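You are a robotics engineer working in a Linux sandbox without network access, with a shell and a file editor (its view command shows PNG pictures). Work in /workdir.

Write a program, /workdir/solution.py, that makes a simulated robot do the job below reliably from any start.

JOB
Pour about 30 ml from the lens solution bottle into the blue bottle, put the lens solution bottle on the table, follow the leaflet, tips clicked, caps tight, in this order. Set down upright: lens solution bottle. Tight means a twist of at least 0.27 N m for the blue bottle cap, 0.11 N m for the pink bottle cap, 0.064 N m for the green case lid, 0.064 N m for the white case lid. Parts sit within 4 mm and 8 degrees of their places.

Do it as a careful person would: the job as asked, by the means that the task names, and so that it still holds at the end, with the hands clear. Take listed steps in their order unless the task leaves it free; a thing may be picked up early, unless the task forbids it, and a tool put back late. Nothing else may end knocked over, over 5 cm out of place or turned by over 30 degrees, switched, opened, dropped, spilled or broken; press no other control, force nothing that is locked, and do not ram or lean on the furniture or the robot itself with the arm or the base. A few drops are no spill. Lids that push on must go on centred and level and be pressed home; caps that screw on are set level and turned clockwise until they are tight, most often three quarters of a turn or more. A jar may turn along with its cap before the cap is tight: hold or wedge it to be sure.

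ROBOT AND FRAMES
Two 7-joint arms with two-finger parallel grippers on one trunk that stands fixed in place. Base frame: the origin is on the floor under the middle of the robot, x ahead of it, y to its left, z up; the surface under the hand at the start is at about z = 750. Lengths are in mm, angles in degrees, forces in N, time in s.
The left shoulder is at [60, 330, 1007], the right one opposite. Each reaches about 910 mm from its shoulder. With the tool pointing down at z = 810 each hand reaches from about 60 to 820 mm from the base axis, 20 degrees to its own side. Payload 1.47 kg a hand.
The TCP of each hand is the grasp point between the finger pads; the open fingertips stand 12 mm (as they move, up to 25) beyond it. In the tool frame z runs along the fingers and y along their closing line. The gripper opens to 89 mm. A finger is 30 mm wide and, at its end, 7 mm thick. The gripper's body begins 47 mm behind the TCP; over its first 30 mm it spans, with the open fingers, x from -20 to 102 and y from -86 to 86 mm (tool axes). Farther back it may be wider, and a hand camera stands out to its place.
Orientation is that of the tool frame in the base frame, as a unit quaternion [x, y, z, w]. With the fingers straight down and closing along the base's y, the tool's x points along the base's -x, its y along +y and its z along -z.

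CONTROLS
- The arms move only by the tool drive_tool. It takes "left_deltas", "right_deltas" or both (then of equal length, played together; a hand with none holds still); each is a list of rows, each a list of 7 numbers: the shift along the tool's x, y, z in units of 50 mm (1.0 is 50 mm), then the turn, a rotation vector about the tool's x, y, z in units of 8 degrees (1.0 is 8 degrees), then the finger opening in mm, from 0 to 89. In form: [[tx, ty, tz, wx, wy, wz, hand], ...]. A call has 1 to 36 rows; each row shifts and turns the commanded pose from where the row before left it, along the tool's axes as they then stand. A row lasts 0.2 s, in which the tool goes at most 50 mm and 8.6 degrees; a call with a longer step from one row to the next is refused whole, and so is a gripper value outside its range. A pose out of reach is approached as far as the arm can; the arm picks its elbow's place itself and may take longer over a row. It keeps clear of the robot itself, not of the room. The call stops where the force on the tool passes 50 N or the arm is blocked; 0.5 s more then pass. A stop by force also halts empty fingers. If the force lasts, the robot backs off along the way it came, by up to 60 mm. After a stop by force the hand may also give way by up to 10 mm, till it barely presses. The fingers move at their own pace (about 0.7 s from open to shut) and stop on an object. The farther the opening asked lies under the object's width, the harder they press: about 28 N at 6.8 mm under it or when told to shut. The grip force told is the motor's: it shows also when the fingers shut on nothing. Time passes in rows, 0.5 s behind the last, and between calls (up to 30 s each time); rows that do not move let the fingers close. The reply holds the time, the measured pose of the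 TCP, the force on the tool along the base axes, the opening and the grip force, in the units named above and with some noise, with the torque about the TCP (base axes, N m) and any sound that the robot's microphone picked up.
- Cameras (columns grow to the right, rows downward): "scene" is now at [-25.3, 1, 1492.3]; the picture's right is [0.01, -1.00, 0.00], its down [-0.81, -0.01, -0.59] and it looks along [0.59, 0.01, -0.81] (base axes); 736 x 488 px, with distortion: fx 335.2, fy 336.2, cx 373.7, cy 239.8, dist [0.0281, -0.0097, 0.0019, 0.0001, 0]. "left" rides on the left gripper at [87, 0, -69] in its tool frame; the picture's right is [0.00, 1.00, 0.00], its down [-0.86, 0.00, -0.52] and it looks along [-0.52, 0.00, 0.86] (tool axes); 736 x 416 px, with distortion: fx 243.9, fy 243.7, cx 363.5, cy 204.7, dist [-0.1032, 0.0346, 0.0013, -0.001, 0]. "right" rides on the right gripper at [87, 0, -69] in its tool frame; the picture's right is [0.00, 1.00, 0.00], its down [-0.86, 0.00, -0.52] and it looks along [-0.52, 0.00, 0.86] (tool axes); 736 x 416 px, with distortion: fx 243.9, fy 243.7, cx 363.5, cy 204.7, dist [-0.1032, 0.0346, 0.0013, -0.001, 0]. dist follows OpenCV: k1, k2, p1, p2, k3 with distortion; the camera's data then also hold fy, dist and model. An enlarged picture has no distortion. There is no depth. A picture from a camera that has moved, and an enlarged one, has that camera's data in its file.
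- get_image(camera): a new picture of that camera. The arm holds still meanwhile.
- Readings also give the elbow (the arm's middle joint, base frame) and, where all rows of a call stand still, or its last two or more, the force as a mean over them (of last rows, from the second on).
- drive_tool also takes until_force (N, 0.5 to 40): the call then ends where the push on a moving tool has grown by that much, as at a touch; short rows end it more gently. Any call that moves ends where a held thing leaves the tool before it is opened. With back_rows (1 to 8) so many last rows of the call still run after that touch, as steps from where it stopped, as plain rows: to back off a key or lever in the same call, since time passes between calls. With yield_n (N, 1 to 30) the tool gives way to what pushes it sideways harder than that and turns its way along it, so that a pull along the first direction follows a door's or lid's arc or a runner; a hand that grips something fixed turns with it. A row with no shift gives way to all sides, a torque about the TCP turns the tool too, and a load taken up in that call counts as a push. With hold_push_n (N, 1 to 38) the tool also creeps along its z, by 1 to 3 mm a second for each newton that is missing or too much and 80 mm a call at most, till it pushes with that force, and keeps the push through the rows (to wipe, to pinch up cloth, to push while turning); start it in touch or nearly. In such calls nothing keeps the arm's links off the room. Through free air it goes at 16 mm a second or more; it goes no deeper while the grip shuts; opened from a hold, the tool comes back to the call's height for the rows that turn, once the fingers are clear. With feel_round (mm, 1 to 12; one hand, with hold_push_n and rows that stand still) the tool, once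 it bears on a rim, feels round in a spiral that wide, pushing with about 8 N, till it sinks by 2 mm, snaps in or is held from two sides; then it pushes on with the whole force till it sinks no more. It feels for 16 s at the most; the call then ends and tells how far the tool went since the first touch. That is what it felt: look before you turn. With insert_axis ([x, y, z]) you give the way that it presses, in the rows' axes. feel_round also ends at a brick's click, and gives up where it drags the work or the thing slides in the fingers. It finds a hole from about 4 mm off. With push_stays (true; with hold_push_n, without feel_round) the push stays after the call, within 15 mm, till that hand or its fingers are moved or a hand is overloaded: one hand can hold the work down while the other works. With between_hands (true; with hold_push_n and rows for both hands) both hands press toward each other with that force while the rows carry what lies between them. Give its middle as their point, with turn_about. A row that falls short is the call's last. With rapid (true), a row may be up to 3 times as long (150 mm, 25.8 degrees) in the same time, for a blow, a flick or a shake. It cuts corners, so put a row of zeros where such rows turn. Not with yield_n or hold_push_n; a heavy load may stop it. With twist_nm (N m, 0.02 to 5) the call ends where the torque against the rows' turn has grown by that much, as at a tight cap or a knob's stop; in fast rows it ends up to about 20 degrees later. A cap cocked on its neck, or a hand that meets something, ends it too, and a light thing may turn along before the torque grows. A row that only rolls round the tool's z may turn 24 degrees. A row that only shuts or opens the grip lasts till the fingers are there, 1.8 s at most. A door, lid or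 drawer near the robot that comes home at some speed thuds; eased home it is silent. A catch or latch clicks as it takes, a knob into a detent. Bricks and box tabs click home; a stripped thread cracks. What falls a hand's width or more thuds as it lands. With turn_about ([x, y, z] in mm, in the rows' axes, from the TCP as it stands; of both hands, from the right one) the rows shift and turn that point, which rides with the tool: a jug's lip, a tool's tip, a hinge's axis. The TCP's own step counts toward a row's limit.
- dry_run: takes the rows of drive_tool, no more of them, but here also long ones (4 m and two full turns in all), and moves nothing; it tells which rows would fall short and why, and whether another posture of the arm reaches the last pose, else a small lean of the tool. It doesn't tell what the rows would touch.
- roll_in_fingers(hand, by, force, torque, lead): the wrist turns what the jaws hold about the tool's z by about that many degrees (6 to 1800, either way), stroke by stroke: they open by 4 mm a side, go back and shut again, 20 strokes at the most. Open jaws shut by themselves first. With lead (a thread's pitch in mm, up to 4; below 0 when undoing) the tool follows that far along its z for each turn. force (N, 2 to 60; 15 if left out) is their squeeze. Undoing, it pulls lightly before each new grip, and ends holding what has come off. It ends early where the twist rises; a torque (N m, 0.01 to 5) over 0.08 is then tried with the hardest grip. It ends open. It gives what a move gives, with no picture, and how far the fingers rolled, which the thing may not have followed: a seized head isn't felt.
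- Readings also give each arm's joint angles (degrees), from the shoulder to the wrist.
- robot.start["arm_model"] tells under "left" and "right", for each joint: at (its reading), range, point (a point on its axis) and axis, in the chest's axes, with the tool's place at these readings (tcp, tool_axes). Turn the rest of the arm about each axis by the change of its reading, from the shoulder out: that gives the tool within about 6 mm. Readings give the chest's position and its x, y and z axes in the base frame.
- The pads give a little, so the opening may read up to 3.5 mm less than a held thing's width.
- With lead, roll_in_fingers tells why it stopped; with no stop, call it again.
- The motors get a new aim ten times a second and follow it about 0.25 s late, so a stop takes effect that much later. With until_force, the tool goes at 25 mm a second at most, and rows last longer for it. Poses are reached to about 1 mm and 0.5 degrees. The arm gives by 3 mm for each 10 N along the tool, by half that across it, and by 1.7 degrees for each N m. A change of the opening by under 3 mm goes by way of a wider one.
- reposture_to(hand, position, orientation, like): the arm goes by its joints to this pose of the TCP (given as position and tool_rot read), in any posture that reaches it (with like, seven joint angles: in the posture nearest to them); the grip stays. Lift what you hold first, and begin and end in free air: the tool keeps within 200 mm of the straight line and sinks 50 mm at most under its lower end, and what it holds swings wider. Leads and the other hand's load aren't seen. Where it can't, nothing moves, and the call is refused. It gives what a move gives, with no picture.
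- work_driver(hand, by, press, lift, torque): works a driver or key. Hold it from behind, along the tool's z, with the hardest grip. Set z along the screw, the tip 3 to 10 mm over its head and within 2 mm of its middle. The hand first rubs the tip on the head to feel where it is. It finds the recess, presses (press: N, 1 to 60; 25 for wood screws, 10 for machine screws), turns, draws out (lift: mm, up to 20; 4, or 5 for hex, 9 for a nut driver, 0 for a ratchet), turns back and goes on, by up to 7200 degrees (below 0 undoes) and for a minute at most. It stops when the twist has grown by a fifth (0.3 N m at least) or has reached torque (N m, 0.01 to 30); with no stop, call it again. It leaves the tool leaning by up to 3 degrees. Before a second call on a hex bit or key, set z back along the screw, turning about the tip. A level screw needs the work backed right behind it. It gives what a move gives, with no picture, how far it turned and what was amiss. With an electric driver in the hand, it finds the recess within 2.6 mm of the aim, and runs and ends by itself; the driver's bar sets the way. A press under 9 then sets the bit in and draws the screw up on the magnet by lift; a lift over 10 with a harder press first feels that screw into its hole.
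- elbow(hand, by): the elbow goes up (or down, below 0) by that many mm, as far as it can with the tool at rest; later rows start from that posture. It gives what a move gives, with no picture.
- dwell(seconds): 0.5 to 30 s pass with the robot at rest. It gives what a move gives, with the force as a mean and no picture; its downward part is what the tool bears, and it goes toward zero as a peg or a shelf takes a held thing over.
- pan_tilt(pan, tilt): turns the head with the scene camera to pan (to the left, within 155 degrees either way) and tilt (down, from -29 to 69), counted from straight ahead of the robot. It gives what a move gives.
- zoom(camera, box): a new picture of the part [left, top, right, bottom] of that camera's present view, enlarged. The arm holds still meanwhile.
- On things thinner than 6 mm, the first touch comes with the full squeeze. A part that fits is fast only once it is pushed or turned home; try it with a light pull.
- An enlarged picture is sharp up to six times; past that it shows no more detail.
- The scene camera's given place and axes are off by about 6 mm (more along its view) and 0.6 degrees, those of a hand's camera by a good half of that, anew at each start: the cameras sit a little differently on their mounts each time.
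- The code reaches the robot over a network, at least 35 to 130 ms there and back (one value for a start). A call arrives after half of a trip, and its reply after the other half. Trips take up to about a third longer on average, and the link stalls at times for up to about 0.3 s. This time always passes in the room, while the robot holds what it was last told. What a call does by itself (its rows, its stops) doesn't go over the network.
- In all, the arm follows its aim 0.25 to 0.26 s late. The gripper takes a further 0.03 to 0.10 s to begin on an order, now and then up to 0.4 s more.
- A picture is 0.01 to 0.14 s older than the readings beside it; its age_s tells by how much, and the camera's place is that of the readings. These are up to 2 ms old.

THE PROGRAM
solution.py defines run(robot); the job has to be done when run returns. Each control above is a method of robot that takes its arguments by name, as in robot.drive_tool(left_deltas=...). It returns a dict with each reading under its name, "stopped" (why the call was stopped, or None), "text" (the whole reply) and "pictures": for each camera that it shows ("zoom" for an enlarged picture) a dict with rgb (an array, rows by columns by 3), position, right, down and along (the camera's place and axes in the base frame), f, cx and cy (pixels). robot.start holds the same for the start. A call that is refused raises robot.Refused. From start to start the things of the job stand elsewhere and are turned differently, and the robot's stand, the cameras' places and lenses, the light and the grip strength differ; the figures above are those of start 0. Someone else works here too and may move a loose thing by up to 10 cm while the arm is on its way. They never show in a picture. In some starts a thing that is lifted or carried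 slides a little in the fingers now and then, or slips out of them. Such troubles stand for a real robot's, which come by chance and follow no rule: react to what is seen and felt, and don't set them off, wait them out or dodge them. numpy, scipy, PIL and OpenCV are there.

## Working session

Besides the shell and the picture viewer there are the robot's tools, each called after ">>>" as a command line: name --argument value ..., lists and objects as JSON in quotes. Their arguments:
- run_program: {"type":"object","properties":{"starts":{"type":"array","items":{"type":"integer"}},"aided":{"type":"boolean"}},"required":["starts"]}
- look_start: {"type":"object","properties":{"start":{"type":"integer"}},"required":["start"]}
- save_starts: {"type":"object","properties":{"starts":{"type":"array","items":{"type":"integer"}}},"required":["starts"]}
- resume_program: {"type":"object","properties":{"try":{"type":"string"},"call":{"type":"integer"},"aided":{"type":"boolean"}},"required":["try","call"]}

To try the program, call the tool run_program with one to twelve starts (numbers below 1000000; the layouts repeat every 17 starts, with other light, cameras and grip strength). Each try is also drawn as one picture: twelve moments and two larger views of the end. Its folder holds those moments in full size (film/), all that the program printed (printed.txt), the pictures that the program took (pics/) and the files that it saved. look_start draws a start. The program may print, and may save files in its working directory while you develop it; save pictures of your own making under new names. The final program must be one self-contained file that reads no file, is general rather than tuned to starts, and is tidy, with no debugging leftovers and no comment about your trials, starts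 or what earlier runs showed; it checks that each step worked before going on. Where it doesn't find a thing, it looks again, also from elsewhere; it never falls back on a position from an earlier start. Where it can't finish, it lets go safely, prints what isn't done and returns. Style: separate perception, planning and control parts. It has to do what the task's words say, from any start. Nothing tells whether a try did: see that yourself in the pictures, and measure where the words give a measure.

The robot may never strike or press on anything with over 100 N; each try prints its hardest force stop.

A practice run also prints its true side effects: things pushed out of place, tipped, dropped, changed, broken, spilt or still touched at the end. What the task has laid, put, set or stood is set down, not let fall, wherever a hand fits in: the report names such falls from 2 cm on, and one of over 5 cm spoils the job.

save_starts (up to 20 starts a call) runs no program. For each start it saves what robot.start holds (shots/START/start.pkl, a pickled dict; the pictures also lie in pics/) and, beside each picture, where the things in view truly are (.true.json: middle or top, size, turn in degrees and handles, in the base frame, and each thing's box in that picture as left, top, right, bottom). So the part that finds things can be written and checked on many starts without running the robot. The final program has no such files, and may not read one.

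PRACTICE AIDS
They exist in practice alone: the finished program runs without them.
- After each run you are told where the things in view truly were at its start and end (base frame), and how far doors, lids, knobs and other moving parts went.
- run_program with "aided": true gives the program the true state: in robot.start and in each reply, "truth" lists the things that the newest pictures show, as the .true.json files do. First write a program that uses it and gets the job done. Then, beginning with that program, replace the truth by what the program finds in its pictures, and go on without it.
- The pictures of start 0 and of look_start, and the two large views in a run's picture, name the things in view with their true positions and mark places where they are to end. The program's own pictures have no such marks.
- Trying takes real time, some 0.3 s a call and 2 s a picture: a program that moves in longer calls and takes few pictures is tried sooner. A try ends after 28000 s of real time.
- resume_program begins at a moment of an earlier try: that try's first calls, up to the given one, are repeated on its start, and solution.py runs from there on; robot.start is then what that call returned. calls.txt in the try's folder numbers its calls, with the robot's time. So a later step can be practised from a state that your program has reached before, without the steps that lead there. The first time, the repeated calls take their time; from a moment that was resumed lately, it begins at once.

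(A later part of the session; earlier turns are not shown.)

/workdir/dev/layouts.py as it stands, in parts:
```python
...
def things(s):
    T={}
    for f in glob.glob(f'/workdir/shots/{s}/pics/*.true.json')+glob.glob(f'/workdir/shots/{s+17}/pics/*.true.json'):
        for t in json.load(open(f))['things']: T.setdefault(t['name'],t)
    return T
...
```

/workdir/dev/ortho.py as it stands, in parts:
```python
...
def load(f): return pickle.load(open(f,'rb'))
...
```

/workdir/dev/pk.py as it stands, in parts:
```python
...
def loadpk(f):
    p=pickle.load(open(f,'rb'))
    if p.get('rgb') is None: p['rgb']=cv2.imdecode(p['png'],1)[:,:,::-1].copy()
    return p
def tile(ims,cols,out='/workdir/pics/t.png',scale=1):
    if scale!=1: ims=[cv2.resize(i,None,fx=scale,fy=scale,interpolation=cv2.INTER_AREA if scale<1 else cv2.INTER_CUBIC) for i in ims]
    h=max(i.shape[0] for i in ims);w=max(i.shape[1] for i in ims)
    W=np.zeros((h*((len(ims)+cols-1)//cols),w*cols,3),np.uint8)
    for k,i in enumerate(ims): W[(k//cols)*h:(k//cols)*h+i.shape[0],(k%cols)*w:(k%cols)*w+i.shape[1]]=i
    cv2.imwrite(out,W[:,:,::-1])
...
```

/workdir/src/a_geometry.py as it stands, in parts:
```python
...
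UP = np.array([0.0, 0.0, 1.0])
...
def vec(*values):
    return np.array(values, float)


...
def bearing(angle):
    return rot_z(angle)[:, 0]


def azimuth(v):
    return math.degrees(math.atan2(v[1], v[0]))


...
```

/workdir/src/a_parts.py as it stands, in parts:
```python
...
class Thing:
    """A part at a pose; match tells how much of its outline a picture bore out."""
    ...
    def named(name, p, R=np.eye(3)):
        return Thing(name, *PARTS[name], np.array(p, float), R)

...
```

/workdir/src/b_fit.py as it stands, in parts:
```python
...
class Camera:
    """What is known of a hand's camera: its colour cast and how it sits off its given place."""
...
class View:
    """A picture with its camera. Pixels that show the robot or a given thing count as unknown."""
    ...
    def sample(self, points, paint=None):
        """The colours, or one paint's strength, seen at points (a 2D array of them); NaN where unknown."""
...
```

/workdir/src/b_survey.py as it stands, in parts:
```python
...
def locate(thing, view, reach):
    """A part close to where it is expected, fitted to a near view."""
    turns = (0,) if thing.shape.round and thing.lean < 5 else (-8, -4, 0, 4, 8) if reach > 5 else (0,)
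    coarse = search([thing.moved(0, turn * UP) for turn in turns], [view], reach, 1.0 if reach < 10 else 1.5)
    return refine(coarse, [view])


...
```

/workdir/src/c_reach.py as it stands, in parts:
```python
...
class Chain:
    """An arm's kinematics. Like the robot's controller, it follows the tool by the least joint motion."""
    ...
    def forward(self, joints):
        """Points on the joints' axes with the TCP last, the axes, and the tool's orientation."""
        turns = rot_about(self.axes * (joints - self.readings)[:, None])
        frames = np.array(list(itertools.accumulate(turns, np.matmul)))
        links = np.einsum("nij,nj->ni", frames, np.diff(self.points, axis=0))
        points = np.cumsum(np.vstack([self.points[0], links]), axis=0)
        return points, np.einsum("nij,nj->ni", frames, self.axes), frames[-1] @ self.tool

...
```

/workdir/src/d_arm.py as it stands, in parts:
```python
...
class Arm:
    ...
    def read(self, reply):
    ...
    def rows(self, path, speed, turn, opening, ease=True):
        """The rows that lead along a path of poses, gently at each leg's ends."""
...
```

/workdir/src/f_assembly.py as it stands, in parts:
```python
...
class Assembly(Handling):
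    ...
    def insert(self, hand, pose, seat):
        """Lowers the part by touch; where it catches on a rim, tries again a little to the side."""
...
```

View /workdir/start0/pics/000_scene.png

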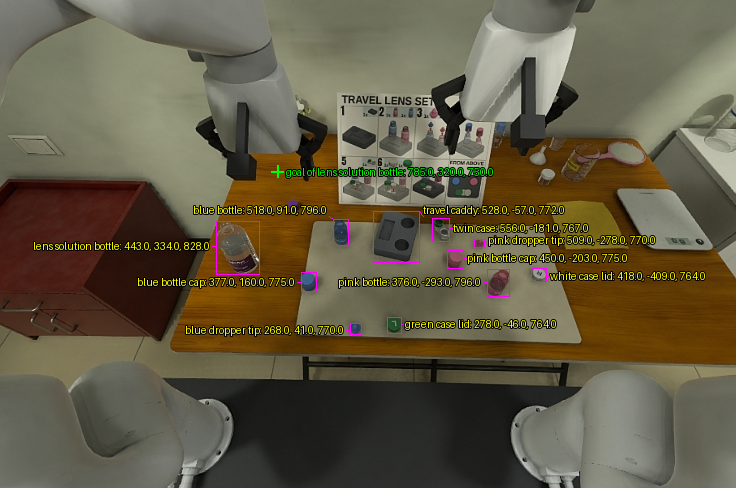

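```bash
cd /workdir; cat dev/layouts.py; python3 - <<'E'
import sys;sys.path.insert(0,'dev')
import layouts
for s in range(17):
    T=layouts.things(s)
    print(s,[(k[21:],v.get('centre'),v.get('size')) for k,v in T.items() if k.startswith('lens solution bottle')])
E
```

```text
import json,glob,numpy as np
def things(s):
    T={}
    for f in glob.glob(f'/workdir/shots/{s}/pics/*.true.json')+glob.glob(f'/workdir/shots/{s+17}/pics/*.true.json'):
        for t in json.load(open(f))['things']: T.setdefault(t['name'],t)
    return T
NAMES=['lens solution bottle','travel caddy','blue bottle','pink bottle','blue dropper tip','pink dropper tip','blue bottle cap','pink bottle cap','twin case','green case lid','white case lid']
if __name__=='__main__':
    alln=set()
    for s in range(17):
        T=things(s);alln|=set(T)
        print(s,' '.join('%d,%d'%tuple(T[n]['centre'][:2])+('/%d'%T[n]['yaw'] if n in('travel caddy','twin case') else '') if n in T else '-' for n in NAMES),'|',[ (n[:7],t.get('centre',t.get('top')),t['yaw']) for n,t in T.items() if 'leaf' in n])
    print(alln)
0 [('', [443.0, 334.0, 828.0], [67.0, 67.0, 157.0])]
1 [('', [431.0, 258.0, 828.0], [67.0, 67.0, 157.0])]
2 [('', [447.0, 423.0, 828.0], [67.0, 67.0, 157.0])]
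3 [('', [408.0, 343.0, 828.0], [67.0, 67.0, 157.0]), ('flip lid', [612.0, 342.0, 771.0], None), ('cap', [612.0, 341.0, 759.0], [28.0, 28.0, 18.0])]
4 [('', [367.0, 255.0, 828.0], [67.0, 67.0, 157.0])]
5 [('', [488.0, 308.0, 828.0], [67.0, 67.0, 157.0])]
6 [('', [385.0, 372.0, 828.0], [67.0, 67.0, 157.0]), ('flip lid', [523.0, 446.0, 771.0], None), ('cap', [523.0, 445.0, 759.0], [28.0, 28.0, 18.0])]
7 [('', [445.0, 311.0, 828.0], [67.0, 67.0, 157.0])]
8 [('', [384.0, 340.0, 828.0], [67.0, 67.0, 157.0]), ('flip lid', [584.0, 355.0, 771.0], None), ('cap', [584.0, 355.0, 759.0], [28.0, 28.0, 18.0])]
9 [('', [443.0, 310.0, 828.0], [67.0, 67.0, 157.0])]
10 [('', [498.0, 467.0, 828.0], [67.0, 67.0, 157.0])]
11 [('', [523.0, 463.0, 828.0], [67.0, 67.0, 157.0])]
12 [('', [534.0, 370.0, 828.0], [67.0, 67.0, 157.0])]
13 [('', [409.0, 348.0, 828.0], [67.0, 67.0, 157.0]), ('flip lid', [569.0, 339.0, 771.0], None), ('cap', [570.0, 339.0, 759.0], [28.0, 28.0, 18.0])]
14 [('', [398.0, 319.0, 828.0], [67.0, 67.0, 157.0]), ('flip lid', [592.0, 318.0, 771.0], None)]
15 [('', [442.0, 316.0, 828.0], [67.0, 67.0, 157.0])]
16 [('', [449.0, 402.0, 828.0], [67.0, 67.0, 157.0]), ('flip lid', [544.0, 503.0, 771.0], None)]
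```

```bash
cd /workdir; tail -120 runs/012_start6/solution.py | cut -c1-220; cat runs/012_start6/printed.txt | cut -c1-200 | tail -60
```

```text
import numpy as np, cv2, pickle, time
from scipy.spatial.transform import Rotation as Rot
np.set_printoptions(precision=2,suppress=True,linewidth=200)
def Rz(d): return Rot.from_euler('z',d,degrees=True).as_matrix()
def Ry(d): return Rot.from_euler('y',d,degrees=True).as_matrix()
def Rx(d): return Rot.from_euler('x',d,degrees=True).as_matrix()
DOWN=np.array([[-1,0,0],[0,1,0],[0,0,-1.]])
CAMP=np.array([87,0,-69.])
Z=np.array([0,0,1.])
def tipz(w): return 55*np.cos(np.arcsin((w/2-9)/55))-29.9
SKIP=('time','left_','right_','chest','head','left joints','right joints')
def notes(rep): return [l.replace('the commanded pose','cp').replace('the force on the tool changed by as much as was asked','until').replace("now lies on the row's line, as far along as the tool got",'online') for l in 
class Arm:
    def __init__(s,robot,name):
        s.r=robot;s.n=name;s.take(robot.start); s.w=89 if s.width>85 else s.width; s.sync()
    def sync(s): s.cp=s.p.copy();s.cR=s.R.copy()
    def take(s,rep):
        s.rep=rep;s.width=rep[s.n+'_width']
        s.p=np.array(rep[s.n+'_position'],float); s.R=Rot.from_quat(rep[s.n+'_tool_rot']).as_matrix()
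    def show(s,tag):
        r=s.rep
        print(tag,'t',r['time'],'p',s.p,'dcmd',s.p-s.cp,Rot.from_matrix(s.R@s.cR.T).as_rotvec(degrees=True),'F',r.get(s.n+'_mean force',r[s.n+'_wrist_force']),'M',r[s.n+'_moment'],'w',s.width,r[s.n+'_grip_force'],'q7',r[
    def rows(s,p,R,w,step=40,turn=7.5):
        p=np.array(p,float)
        rv=Rot.from_matrix(s.cR.T@R).as_rotvec(degrees=True)
        n=max(1,int(np.ceil(max(np.linalg.norm(p-s.cp)/step,np.linalg.norm(rv)/turn))))
        out=[];Rc=s.cR
        for i in range(n):
            out.append([float(v) for v in list(Rc.T@(p-s.cp)/n/50)+list(rv/n/8)+[w]])
            Rc=Rc@Rot.from_rotvec(rv/n,degrees=True).as_matrix()
        s.cp=p;s.cR=R
        return out
    def drive(s,rows,**kw):
        for i in range(0,len(rows),36):
            rep=s.r.drive_tool(**{s.n+'_deltas':rows[i:i+36]},**kw)
            s.take(rep)
            if rep['stopped'] or 'out of reach' in rep['text']: s.sync();break
        if kw.get('hold_push_n') is None and np.linalg.norm(s.p-s.cp)>3.5 and np.linalg.norm(rep[s.n+'_wrist_force'])<3: print('resync',s.p-s.cp);s.sync()
        return rep
    def go(s,p,R=None,w=None,step=40,turn=7.5,still=0,**kw):
        if R is None:R=s.cR
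        if w is not None:s.w=w
        return s.drive(s.rows(p,R,s.w,step,turn)+[[0]*6+[s.w]]*still,**kw)
    def by(s,d,**kw): return s.go(s.cp+np.array(d,float),**kw)
    def grip(s,w,n=2):
        s.w=w;return s.drive([[0]*6+[float(w)]]*n)
    def still(s,n,**kw): return s.drive([[0]*6+[float(s.w)]]*n,**kw)
    def cam(s):
        return dict(position=s.p+s.R@CAMP,right=s.R@[0,1,0],down=s.R@[-.856,0,-.517],along=s.R@[-.517,0,.856],f=243.9,cx=363.5,cy=204.7,dist=[-0.1032,0.0346,0.0013,-0.001,0])
    def look(s,P,d,el,az,**kw):
        a=np.array([np.cos(np.radians(el))*np.cos(np.radians(az)),np.cos(np.radians(el))*np.sin(np.radians(az)),-np.sin(np.radians(el))])
        Rr=Rz(az)@Ry(-(90-el-31.13))@DOWN
        return s.go(np.array(P)-a*d-Rr@CAMP,Rr,**kw)
    def zoom(s,P,half,name):
        return zoom(s.r,s.n,s.cam(),P,half,name,(736,416),dict(tcp=s.p,R=s.R))
def zoom(robot,cam,pic,P,half,name,size=(736,488),extra={}):
    u=proj(pic,P);h=half*pic['f']/((np.array(P)-pic['position'])@pic['along'])
    b=np.clip([u[0]-h*1.3,u[1]-h,u[0]+h*1.3,u[1]+h],0,size*2)
    rep=robot.zoom(camera=cam,box=[float(v) for v in b])
    save({**rep['pictures']['zoom'],**extra},name);return rep
def save(pic,name):
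    cv2.imwrite(name+'.png',pic['rgb'][:,:,::-1]); pickle.dump(pic,open(name+'.pkl','wb'))
def proj(pic,P):
    d=np.array(P,float)-pic['position']
    x=np.array([[d@pic['right'],d@pic['down'],d@pic['along']]])
    K=np.array([[pic['f'],0,pic['cx']],[0,pic.get('fy',pic['f']),pic['cy']],[0,0,1]])
    return cv2.projectPoints(x,np.zeros(3),np.zeros(3),K,np.array(pic.get('dist',[0]*5),float))[0][0,0]
def truth(rep,*names):
    T={t['name']:t for t in rep['truth']}
    for n in names:
        if n in T: print('   TRUTH',*[v for k,v in T[n].items() if k not in('box','size')])
        else: print('   TRUTH no',n)
    return T
def run(robot):
    L=Arm(robot,'left');A=Arm(robot,'right')
    T=truth(robot.start,'lens solution bottle','blue bottle')
    S=np.array([*T['lens solution bottle']['centre'][:2],750.]);B=np.array([*T['blue bottle']['centre'][:2],834.])
    az=-80;pitch=20;gz=72;d=6
    Rg=Rz(az)@Ry(-(90-pitch))@DOWN@Rz(180)
    G=S+[0,0,gz]-Rg[:,2]*d
    def q(): print('   q',L.rep['left_joint angles'],L.rep['left_elbow'])
    L.go([430,400,1150],Rz(-100+180)@DOWN);q()
    cp,cR=L.cp,L.cR
    rows=L.rows(G-Rg[:,2]*90+[0,0,170],Rg,89,1000,200)+L.rows(G-Rg[:,2]*90,Rg,89,1000,200)+L.rows(G,Rg,89,1000,200)
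    rep=robot.dry_run(left_deltas=rows);print({k:v for k,v in rep.items() if k!='truth'})
    L.cp,L.cR=cp,cR
    rep=robot.dry_run(left_deltas=L.rows([1000,0,800],DOWN,89,1000,200));print({k:v for k,v in rep.items() if k!='truth'})
    L.cp,L.cR=cp,cR
    L.go(G-Rg[:,2]*90+[0,0,170],Rg);L.show('pre');q()
    L.go(G-Rg[:,2]*90);L.show('pre');q()
    L.zoom(S+[0,0,80],90,'pre')
    L.go(G,step=15);L.show('at');q()
    L.grip(0);L.show('grip')
    if L.width<50: return
    save(robot.get_image(camera='left')['pictures']['left'],'held')
    lipT=L.R.T@(S+[0,0,157]+Rz(az)@[10,0,0]-L.p); upT=L.R.T@Z
    L.by([0,0,60],step=15);rep=robot.dwell(seconds=10);L.take(rep);L.show('lifted')
    truth(robot.get_image(camera='left'),'lens solution bottle')
    az2=-60
    def pose(t,h,back=3):
        R=Rz(az2)@Ry(t)@Ry(-(90-pitch))@DOWN@Rz(180)
        return B+[0,0,h]-Rz(az2)@[back,0,0]-R@lipT,R
    L.go(*pose(0,150,60),step=20);L.show('t0');q()
    L.go(*pose(40,90,20),step=20,turn=3);L.show('t40');q()
    L.go(*pose(66,35),step=20,turn=3);L.show('t66');q()
    A.look(B+[0,0,-20],260,25,35);A.show('A');print(A.rep['right_joint angles'])
    A.zoom(B+[0,0,-10],80,'v66')
    for t in (70,73,75,76,77,78,79,80,81,82,83):
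        L.go(*pose(t,max(8,8+(76-t)*3)),step=5,turn=1);L.show('t%d'%t)
        rep=A.zoom(B+[0,0,-25],55,'v%d'%t);truth(rep,'lens solution bottle','blue bottle')
        rep=robot.dwell(seconds=5);L.take(rep);L.show('dw')
        A.zoom(B+[0,0,-25],55,'w%d'%t)
    q();save(robot.get_image(camera='left')['pictures']['left'],'pouring')
    L.go(*pose(66,35),step=20,turn=3);L.show('t66')
    L.go(*pose(40,90,20),step=20,turn=3)
    L.go(*pose(0,150,60),step=20,turn=3)
    L.go(G+[0,0,60],Rg,step=20);rep=robot.dwell(seconds=10);L.take(rep);L.show('lifted')
    L.go(G+[0,0,8],step=15);L.by([0,0,-15],step=1,until_force=3);L.show('set')
    L.grip(89);L.go(G-Rg[:,2]*90);A.zoom(B+[0,0,-35],45,'end')
   q [75.4, -41.4, -119.5, 138.9, 25.3, 62.5, -138.3] [48.1, 549.3, 1210.8]
grip t 10.5 p [383.7 377.9 824.6] dcmd [-0.32  0.35  0.55] [-0.06 -0.07 -0.05] F [-0.01, 0.15, 0.12] M [0.04, -0.02, 0.0] w 65.2 28.3 q7 -138.3 []
lifted t 22.5 p [384.1 375.3 883.7] dcmd [ 0.08 -2.25 -0.35] [-0.11 -0.03  0.02] F [0.05, 0.0, -2.95] M [0.04, -0.01, -0.02] w 65.2 27.9 q7 -135.9 []
   TRUTH lens solution bottle [385.0, 370.0, 887.0] -132.0 0 [809.0, 966.0]
t0 t 25.7 p [470.8 152.3 903.4] dcmd [-1.82 -0.46  1.78] [-0.3   0.11 -0.01] F [-0.4, 0.5, -3.8] M [-0.01, 0.0, -0.01] w 65.2 27.9 q7 -160.1 []
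   q [90.0, -36.6, -82.6, 150.8, 102.7, 23.4, -160.1] [111.1, 498.8, 1245.2]
t40 t 29.0 p [466.8 160.4 871.4] dcmd [-1.24 -0.31  0.14] [0.11 0.1  0.02] F [0.0, 0.5, -3.1] M [-0.07, -0.01, -0.01] w 65.2 27.9 q7 -79.2 []
   q [66.5, -9.4, -47.1, 149.1, 41.7, 19.0, -79.2] [89.5, 356.2, 1302.3]
t66 t 31.4 p [468.8 160.1 850.8] dcmd [ 0.52 -0.18  0.57] [0.17 0.2  0.09] F [0.6, 0.3, -2.6] M [-0.03, 0.01, 0.02] w 65.2 27.6 q7 -43.9 []
   q [59.9, 3.9, -38.2, 135.1, 7.7, 39.1, -43.9] [120.7, 292.7, 1296.4]
A t 33.3 p [407.6  14.1 915.9] dcmd [-1.05 -1.23  0.82] [-0.17 -0.09 -0.01] F [-0.7, 0.8, 0.7] M [0.01, 0.01, 0.01] w 89.1 0.0 q7 -142.4 []
[34.7, -6.3, 7.3, 147.2, -31.6, 6.3, -142.4]
t70 t 34.8 p [467.7 160.8 847.1] dcmd [-0.03 -0.44  0.11] [-0.14  0.21 -0.1 ] F [-0.8, -0.7, -3.2] M [-0.02, -0.03, 0.01] w 65.2 28.3 q7 -42.0 []
   TRUTH lens solution bottle [471.0, 156.0, 843.0] -135.0 70 [772.0, 914.0]
   TRUTH blue bottle [511.0, 87.0, 796.0] 46.0 0 [758.0, 834.0]
dw t 40.5 p [467.6 160.7 847. ] dcmd [-0.13 -0.54  0.01] [-0.14  0.21 -0.  ] F [0.05, 0.09, -2.94] M [-0.04, -0.03, 0.0] w 65.2 27.8 q7 -42.0 []
t73 t 41.9 p [466.8 161.1 842.9] dcmd [-0.64 -0.63  0.56] [-0.   -0.22  0.09] F [0.7, -1.4, -3.3] M [-0.08, -0.02, -0.01] w 65.2 27.8 q7 -40.0 []
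   TRUTH lens solution bottle [470.0, 156.0, 839.0] -137.0 73 [771.0, 907.0]
   TRUTH blue bottle [511.0, 87.0, 796.0] 46.0 0 [758.0, 834.0]
dw t 47.5 p [466.9 161.1 843. ] dcmd [-0.54 -0.63  0.66] [-0.   -0.22  0.09] F [-0.03, 0.17, -2.94] M [-0.03, -0.05, -0.03] w 65.2 28.0 q7 -40.0 []
t75 t 48.7 p [466.8 160.6 840. ] dcmd [-0.52 -1.35  0.74] [-0.22  0.02  0.1 ] F [0.2, -0.2, -3.7] M [-0.04, 0.01, -0.02] w 65.2 28.1 q7 -39.6 []
   TRUTH lens solution bottle [470.0, 156.0, 836.0] -138.0 75 [770.0, 902.0]
   TRUTH blue bottle [511.0, 87.0, 796.0] 46.0 0 [758.0, 834.0]
dw t 54.3 p [466.6 160.8 839.9] dcmd [-0.72 -1.15  0.64] [-0.22  0.02  0.1 ] F [-0.07, 0.14, -2.97] M [-0.07, -0.02, -0.01] w 65.2 27.5 q7 -39.6 []
t76 t 55.4 p [467.1 160.6 837.7] dcmd [-0.17 -1.42 -0.03] [-0.11  0.29  0.16] F [-0.1, -0.3, -2.7] M [0.01, -0.03, 0.03] w 65.2 28.1 q7 -39.5 []
   TRUTH lens solution bottle [470.0, 156.0, 833.0] -139.0 76 [769.0, 898.0]
   TRUTH blue bottle [511.0, 87.0, 796.0] 46.0 0 [758.0, 834.0]
dw t 61.0 p [467.  160.6 837.8] dcmd [-0.27 -1.42  0.07] [-0.11  0.29  0.16] F [0.09, -0.07, -2.95] M [-0.02, -0.04, -0.03] w 65.2 28.6 q7 -39.5 []
t77 t 61.9 p [466.7 161.3 838.8] dcmd [-0.54 -0.78 -0.39] [-0.03  0.03  0.24] F [-0.3, 0.0, -2.3] M [-0.04, -0.03, -0.02] w 65.2 28.0 q7 -38.6 []
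   TRUTH lens solution bottle [470.0, 157.0, 834.0] -140.0 77 [771.0, 898.0]
   TRUTH blue bottle [511.0, 87.0, 796.0] 46.0 0 [758.0, 834.0]
dw t 67.5 p [466.6 161.4 838.8] dcmd [-0.64 -0.68 -0.39] [-0.03  0.03  0.24] F [0.02, 0.1, -2.99] M [-0.04, -0.02, 0.01] w 65.2 28.2 q7 -38.6 []
t78 t 68.3 p [467.3 161.7 840.8] dcmd [ 0.08 -0.41  0.15] [-0.1  -0.01  0.24] F [-0.7, -1.1, -2.2] M [0.0, -0.06, 0.01] w 65.2 27.9 q7 -38.4 []
   TRUTH lens solution bottle [470.0, 157.0, 836.0] -141.0 78 [774.0, 898.0]
   TRUTH blue bottle [511.0, 87.0, 796.0] 46.0 0 [758.0, 834.0]
dw t 74.0 p [467.1 161.7 840.7] dcmd [-0.12 -0.41  0.05] [-0.11 -0.    0.14] F [-0.01, 0.04, -2.95] M [-0.07, -0.03, 0.0] w 65.2 28.2 q7 -38.4 []
t79 t 75.0 p [466.9 160.4 841.6] dcmd [-0.32 -1.72 -0.52] [-0.09  0.32  0.21] F [-0.6, -0.8, -2.4] M [-0.03, -0.01, 0.02] w 65.2 28.5 q7 -38.0 []
   TRUTH lens solution bottle [469.0, 156.0, 837.0] -142.0 79 [776.0, 898.0]
   TRUTH blue bottle [511.0, 87.0, 796.0] 46.0 0 [758.0, 834.0]
dw t 80.6 p [466.9 160.6 841.8] dcmd [-0.32 -1.52 -0.32] [-0.09  0.32  0.21] F [-0.04, -0.05, -3.07] M [-0.04, -0.02, 0.01] w 65.2 27.7 q7 -38.0 []
t80 t 81.5 p [465.9 160.3 843.2] dcmd [-1.33 -1.81 -0.38] [ 0.17 -0.05  0.17] F [-1.3, -0.2, -2.5] M [-0.03, 0.0, 0.0] w 65.2 28.3 q7 -36.9 []
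   TRUTH lens solution bottle [468.0, 156.0, 838.0] -142.0 80 [779.0, 898.0]
   TRUTH blue bottle [511.0, 87.0, 796.0] 46.0 0 [758.0, 834.0]
dw t 87.2 p [466.  160.4 843.2] dcmd [-1.23 -1.71 -0.38] [0.07 0.01 0.18] F [-0.03, 0.08, -2.95] M [-0.06, -0.02, 0.01] w 65.2 27.7 q7 -37.0 []
t81 t 88.2 p [466.6 161.  844.3] dcmd [-0.65 -1.07 -0.75] [-0.15 -0.06  0.13] F [-0.5, 0.5, -3.2] M [0.0, -0.04, -0.01] w 65.2 27.7 q7 -37.0 []
   TRUTH lens solution bottle [469.0, 157.0, 839.0] -143.0 81 [780.0, 898.0]
   TRUTH blue bottle [511.0, 87.0, 796.0] 46.0 0 [758.0, 834.0]
dw t 93.8 p [466.5 161.2 844.1] dcmd [-0.75 -0.87 -0.95] [-0.24 -0.01  0.24] F [-0.04, -0.05, -2.85] M [-0.03, -0.01, -0.01] w 65.2 27.9 q7 -37.0 []
t82 t 94.9 p [466.8 161.4 846.2] dcmd [-0.48 -0.61 -0.31] [-0.07  0.36  0.2 ] F [-0.9, 0.9, -2.6] M [-0.03, -0.01, 0.0] w 65.2 28.0 q7 -36.8 []
   TRUTH lens solution bottle [469.0, 157.0, 841.0] -144.0 82 [784.0, 898.0]
   TRUTH blue bottle [511.0, 87.0, 796.0] 46.0 0 [758.0, 834.0]
dw t 100.5 p [466.7 161.6 846.1] dcmd [-0.58 -0.41 -0.41] [-0.07  0.36  0.2 ] F [-0.02, 0.0, -2.74] M [-0.02, -0.05, 0.04] w 65.2 28.2 q7 -36.8 []
t83 t 101.3 p [465.4 160.3 847.6] dcmd [-1.93 -1.63 -0.38] [-0.12  0.22 -0.28] F [0.4, -0.6, -2.6] M [-0.03, -0.04, -0.02] w 65.2 27.3 q7 -36.5 []
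   TRUTH lens solution bottle [468.0, 156.0, 843.0] -145.0 83 [786.0, 899.0]
   TRUTH blue bottle [511.0, 87.0, 796.0] 46.0 0 [758.0, 834.0]
dw t 107.0 p [465.7 160.3 847.7] dcmd [-1.63 -1.63 -0.28] [-0.12  0.22 -0.28] F [0.07, 0.17, -2.62] M [-0.04, -0.04, -0.03] w 65.2 28.3 q7 -36.5 []
   q [61.3, 14.1, -36.8, 122.3, 1.2, 57.0, -36.5] [140.7, 247.2, 1282.5]
t66 t 108.9 p [468.6 160.4 849.7] dcmd [ 0.32  0.12 -0.53] [0.23 0.3  0.09] F [0.4, 0.2, -1.7] M [-0.02, -0.01, 0.0] w 65.2 27.7 q7 -43.8 []
lifted t 128.3 p [384.7 376.7 884. ] dcmd [ 0.68 -0.85 -0.05] [-0.01  0.13 -0.19] F [0.02, -0.04, -2.43] M [0.02, 0.0, -0.01] w 65.2 27.9 q7 -138.7 []
set t 131.9 p [384.6 377.1 824.4] dcmd [0. 0. 0.] [0. 0. 0.] F [-0.7, -0.6, -0.6] M [-0.01, -0.03, -0.02] w 65.2 28.4 q7 -140.4 ['stopped in row 8 (left hand): until; cp online']
```

```bash
cd /workdir; cat dev/pk.py; ls runs/012_start6/*.png runs/013_start6/*.png runs/014_start6/*.png | tr '\n' ' '; python3 - <<'E'
import sys;sys.path.insert(0,'dev')
import cv2,numpy as np
ims=[cv2.imread(f'runs/012_start6/{n}.png') for n in ('w70','w80','w81','w82','w83','end')]
print([i.shape for i in ims])
ims=[cv2.resize(i,(520,400)) for i in ims]
cv2.imwrite('pics/t.png',np.vstack([np.hstack(ims[:3]),np.hstack(ims[3:])]))
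E
```

```text
import pickle,cv2,numpy as np,glob,sys
def loadpk(f):
    p=pickle.load(open(f,'rb'))
    if p.get('rgb') is None: p['rgb']=cv2.imdecode(p['png'],1)[:,:,::-1].copy()
    return p
def tile(ims,cols,out='/workdir/pics/t.png',scale=1):
    if scale!=1: ims=[cv2.resize(i,None,fx=scale,fy=scale,interpolation=cv2.INTER_AREA if scale<1 else cv2.INTER_CUBIC) for i in ims]
    h=max(i.shape[0] for i in ims);w=max(i.shape[1] for i in ims)
    W=np.zeros((h*((len(ims)+cols-1)//cols),w*cols,3),np.uint8)
    for k,i in enumerate(ims): W[(k//cols)*h:(k//cols)*h+i.shape[0],(k%cols)*w:(k%cols)*w+i.shape[1]]=i
    cv2.imwrite(out,W[:,:,::-1])
if __name__=='__main__':
    tile([loadpk(f)['rgb'] for f in sys.argv[4:]],int(sys.argv[2]),'/workdir/pics/'+sys.argv[1]+'.png',float(sys.argv[3]))
runs/012_start6/end.png runs/012_start6/film.png runs/012_start6/held.png runs/012_start6/pouring.png runs/012_start6/pre.png runs/012_start6/v66.png runs/012_start6/v70.png runs/012_start6/v73.png runs/012_start6/v75.png runs/012_start6/v76.png runs/012_start6/v77.png runs/012_start6/v78.png runs/012_start6/v79.png runs/012_start6/v80.png runs/012_start6/v81.png runs/012_start6/v82.png runs/012_start6/v83.png runs/012_start6/w70.png runs/012_start6/w73.png runs/012_start6/w75.png runs/012_start6/w76.png runs/012_start6/w77.png runs/012_start6/w78.png runs/012_start6/w79.png runs/012_start6/w80.png runs/012_start6/w81.png runs/012_start6/w82.png runs/012_start6/w83.png runs/013_start6/end.png runs/013_start6/film.png runs/013_start6/p00.png runs/013_start6/p01.png runs/013_start6/p02.png runs/013_start6/p03.png runs/013_start6/p04.png runs/013_start6/p05.png runs/013_start6/p06.png runs/013_start6/p07.png runs/013_start6/p08.png runs/013_start6/p09.png runs/013_start6/p10.png runs/013_start6/p11.png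 runs/014_start6/end.png runs/014_start6/film.png runs/014_start6/p00.png runs/014_start6/p01.png runs/014_start6/p02.png runs/014_start6/p03.png [(416, 736, 3), (416, 736, 3), (416, 736, 3), (416, 736, 3), (416, 736, 3), (416, 736, 3)]
```

View /workdir/pics/t.png

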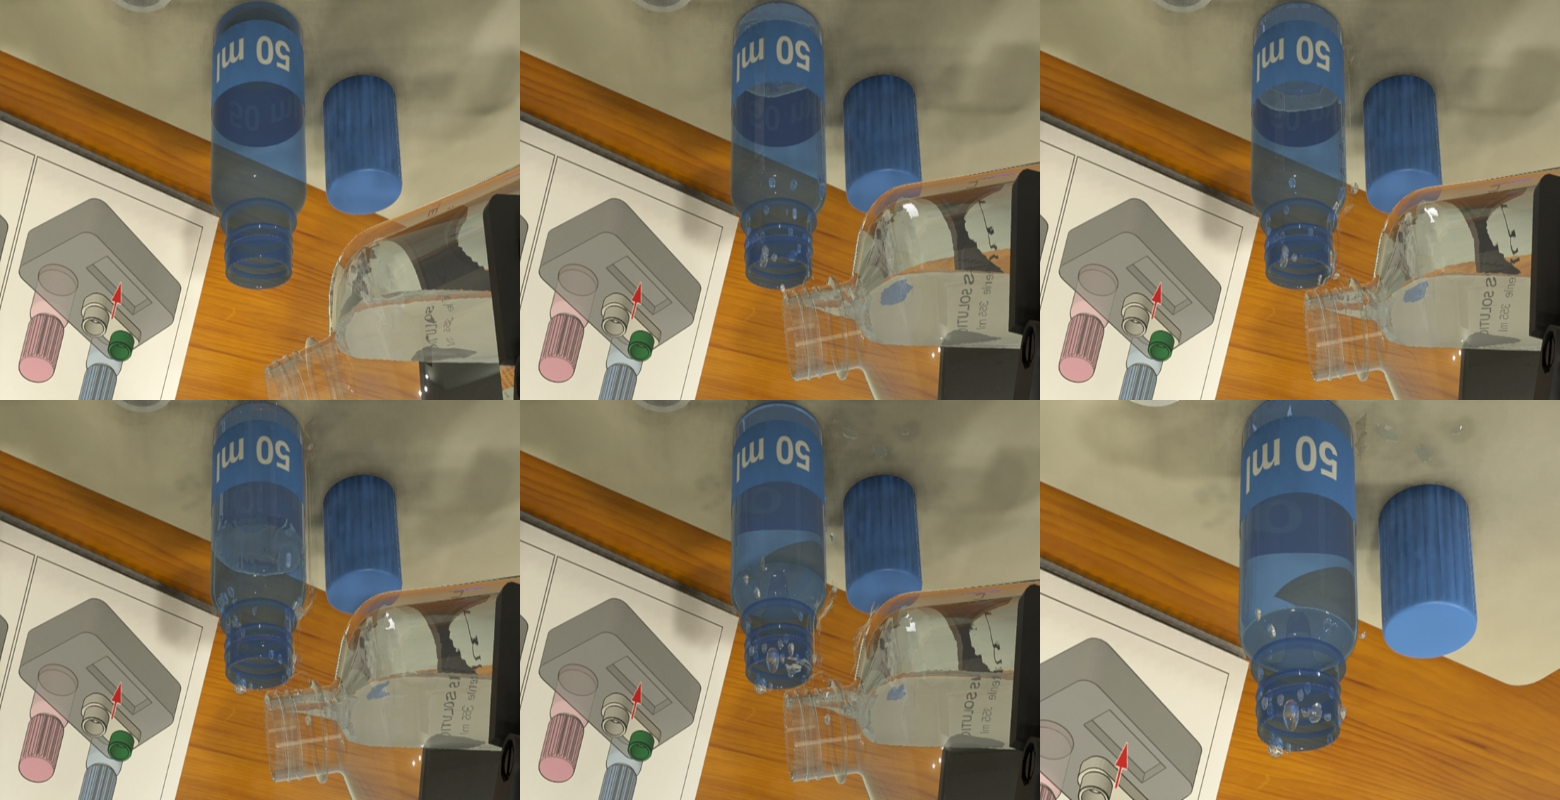

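```bash
cd /workdir; python3 - <<'E'
import cv2,numpy as np
ims=[cv2.imread(f'runs/012_start6/{n}.png') for n in ('pre','held','pouring','v66')]
cv2.imwrite('pics/t.png',np.vstack([np.hstack(ims[:2]),np.hstack(ims[2:])]))
E
tail -32 runs/014_start6/solution.py | cut -c1-200; tail -22 runs/014_start6/printed.txt | cut -c1-170
```

```text
    save({**rep['pictures']['zoom'],**extra},name);return rep
def save(pic,name):
    cv2.imwrite(name+'.png',pic['rgb'][:,:,::-1]); pickle.dump(pic,open(name+'.pkl','wb'))
def proj(pic,P):
    d=np.array(P,float)-pic['position']
    x=np.array([[d@pic['right'],d@pic['down'],d@pic['along']]])
    K=np.array([[pic['f'],0,pic['cx']],[0,pic.get('fy',pic['f']),pic['cy']],[0,0,1]])
    return cv2.projectPoints(x,np.zeros(3),np.zeros(3),K,np.array(pic.get('dist',[0]*5),float))[0][0,0]
def truth(rep,*names):
    T={t['name']:t for t in rep['truth']}
    for n in names:
        if n in T: print('   TRUTH',*[v for k,v in T[n].items() if k not in('box','size')])
        else: print('   TRUTH no',n)
    return T
def run(robot):
    robot.start=robot.dwell(seconds=.5)
    L=Arm(robot,'left');A=Arm(robot,'right');L.w=0
    S=np.array([385,372,750.]);B=np.array([511,87,834.])
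    az=-80;pitch=20;gz=72;d=6
    Rg=Rz(az)@Ry(-(90-pitch))@DOWN@Rz(180)
    lipT=Rg.T@(S+[0,0,157]+Rz(az)@[10,0,0]-np.array([383.7,377.9,824.6]))
    az2=-60
    def pose(t,h,back=-18):
        R=Rz(az2)@Ry(t)@Ry(-(90-pitch))@DOWN@Rz(180)
        return B+[0,0,h]-Rz(az2)@[back,0,0]-R@lipT,R
    L.go(*pose(73,17),step=5,turn=1);L.go(*pose(76,12),step=2,turn=.5);L.go(*pose(77,12),step=2,turn=.3);L.show('t77')

    L.go(*pose(79.6,12),step=5,turn=.2)
    for i in range(4):
        robot.dwell(seconds=1);A.zoom(B+[0,0,-35],70,'p%02d'%i)
    L.go(*pose(66,35),step=20,turn=3);L.show('t66')
    A.zoom(B+[0,0,-45],70,'end')
t77 t 39.7 p [476.1 142.1 843.8] dcmd [-1.73 -1.84  0.71] [-0.46  0.02 -0.1 ] F [0.9, -0.4, -2.7] M [-0.04, -0.02, 0.04] w 65.1 27.6 q7 -39.1 []
t66 t 51.1 p [477.9 141.9 850.4] dcmd [-0.98 -0.22  0.27] [-0.35 -0.03 -0.06] F [-0.9, 0.3, -2.8] M [-0.07, -0.02, -0.03] w 65.1 28.0 q7 -44.5 []
```

View /workdir/pics/t.png

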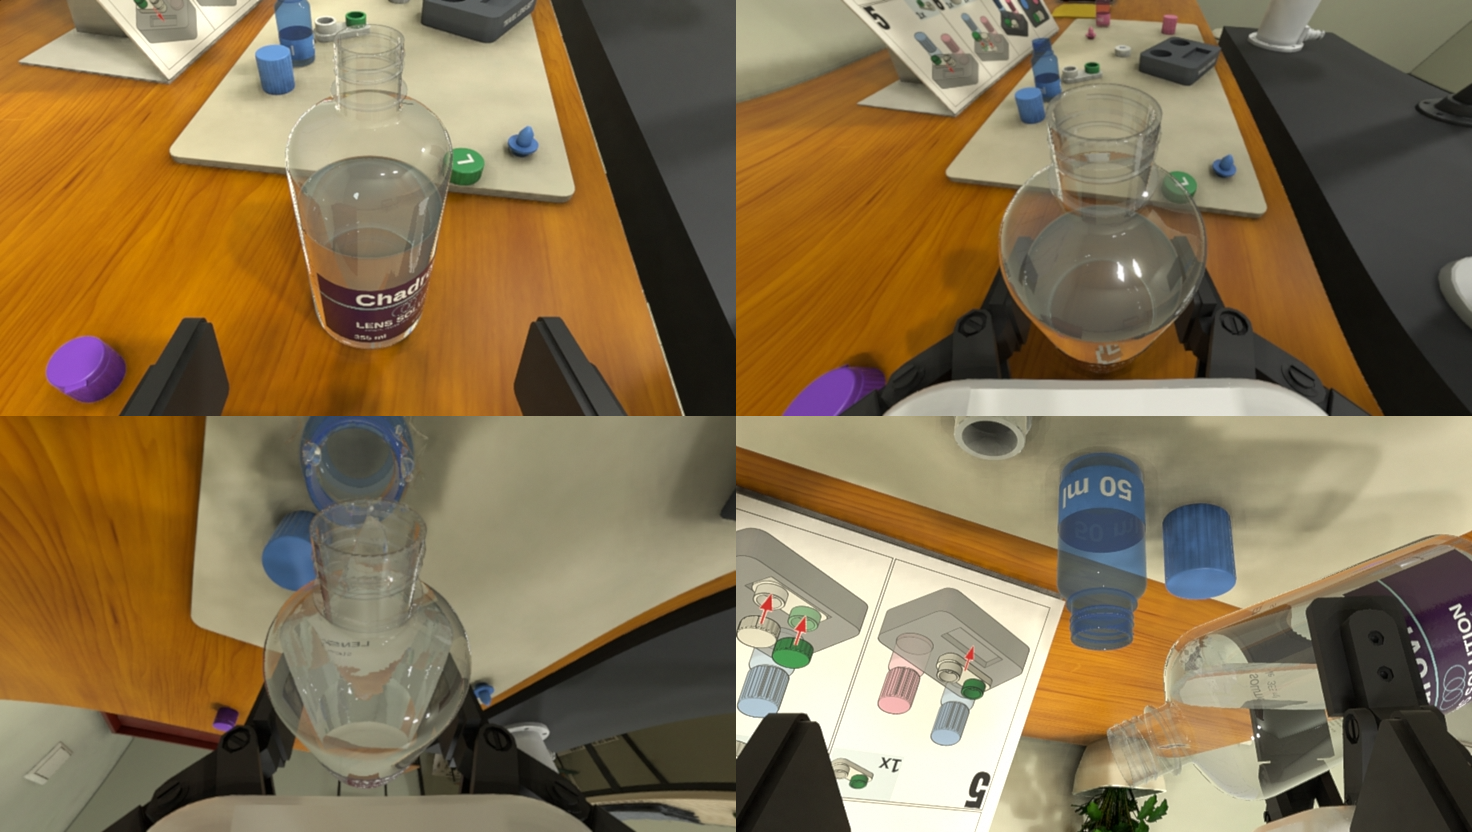

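```bash
cd /workdir; cat > dev/t8.py <<'E'
exec(open('/workdir/dev/env.py').read())
LEVELS=np.arange(0,66,0.5)
def wall(view,b):
    away=azimuth(b.p-view.eye)
    arc=np.array([16.0*bearing(away+a) for a in np.linspace(-55,55,41)])
    return view.sample(b.p+arc+LEVELS[:,None,None]*UP)
if __name__=='__main__':
    cam=Camera(vec(150,145,115));V=lambda n:View(loadpk(f'/workdir/runs/012_start6/{n}.pkl'),cam)
    b=Thing.named('blue bottle',[511,87,758]);v0=V('w78');b=locate(b,v0,6);print(b.p,b.match)
    R=wall(v0,b);rows=[[],[]]
    for n in 'w78 v79 w79 v80 w80 v81 w81 v82 w82 v83 w83'.split():
        P=wall(V(n),b);rows[0].append(np.clip(P*200,0,255)[::-1]);rows[1].append(np.clip(128+(P-R)*600,0,255)[::-1])
    tile([np.nan_to_num(x).astype(np.uint8) for r in rows for x in r],len(rows[0]),scale=3)
E
python3 dev/t8.py
```

```text
[506.49  82.56 758.  ] 0.8869274596910219
```

View /workdir/pics/t.png

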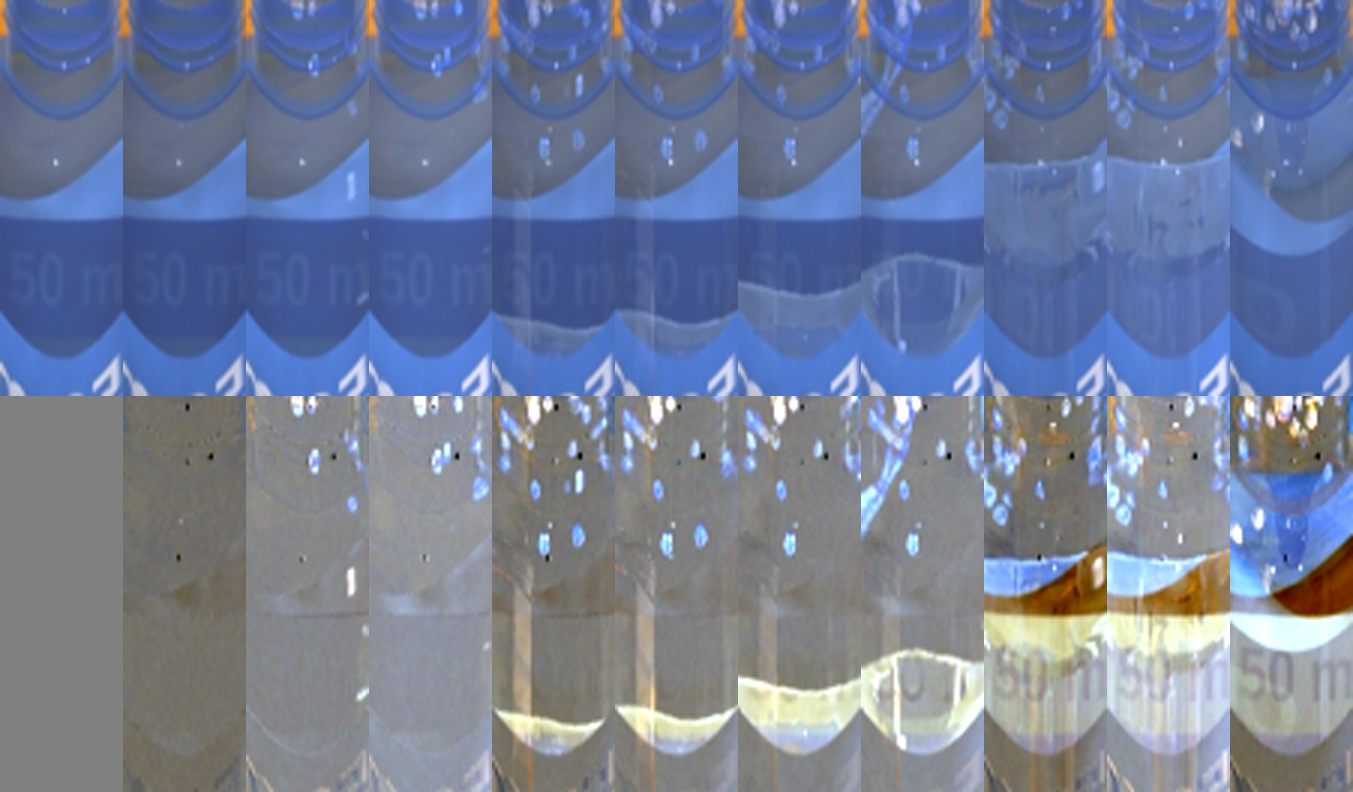

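```bash
cd /workdir; cat > /tmp/t.py <<'E'
exec(open('/workdir/dev/env.py').read())
d0=pickle.load(open('/workdir/shots/5/start.pkl','rb'));C=Chain(d0,'left')
q=vec(-16.1,49.5,33.2,103.6,48.6,72.5,-138.4);P,A,R=C.forward(q)
print(P);print(A)
for nm,x in (('neck',vec(488,308,907)),('neck lower',vec(488,308,890)),('shoulder',vec(488+20,308-24,868))):
    d=x-P[4];print(nm,np.linalg.norm(d),'along J5',d@A[4],'along J6',d@A[5],'third',d@np.cross(A[4],A[5]),'tool',R.T@(x-P[-1]))
E
python3 /tmp/t.py; grep -n 'leant\|!' runs/028_start5/log.txt | head -20; ls runs/029_start5 runs/028_start5/film
```

```text
[[  60.17  329.89 1007.2 ]
 [  60.17  329.89 1007.2 ]
 [ 274.29  391.6  1197.5 ]
 [ 309.62  371.95 1164.03]
 [ 542.45  238.92  937.23]
 [ 542.45  238.92  937.23]
 [ 545.74  144.3   858.45]
 [ 473.74   17.86  822.85]]
[[ 0.    0.   -1.  ]
 [-0.28  0.96 -0.  ]
 [-0.73 -0.21 -0.65]
 [ 0.11  0.9  -0.42]
 [-0.48  0.41  0.77]
 [-0.58  0.51 -0.64]
 [ 0.48  0.84  0.24]]
neck 93.00964948008883 along J5 31.631687331296654 along J6 85.962266207301 third -16.143472637913735 tool [  18.65  131.54 -271.7 ]
neck lower 99.83840700466877 along J5 18.522005714551312 along J6 96.78497055391752 third -16.0387303065 tool [   2.14  131.35 -267.66]
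shoulder 89.51050716982459 along J5 -18.056188515751842 along J6 86.98546549681988 third -10.940580989700948 tool [ -16.29  101.88 -251.8 ]
33: 249 c140    ! drive_tool heard: snap
45: 295 c170    ! drive_tool heard: snap
79: 529 c314    ! drive_tool the left forearm leant on something, up to 7 N
81: 530 c316    ! drive_tool the left forearm leant on something, up to 5 N
88: 635 c390    ! drive_tool the left forearm leant on something, up to 5 N
94: 666 c409    ! drive_tool stopped in row 12 (left hand): the held thing left the tool; the commanded pose is now the measured one
runs/028_start5/film:
00_0s.png
01_40s.png
02_68s.png
03_103s.png
04_148s.png
05_187s.png
06_270s.png
07_343s.png
08_478s.png
09_658s.png
10_730s.png
11_821s.png

runs/029_start5:
calls.txt
film
film.png
pics
printed.txt
solution.py
```

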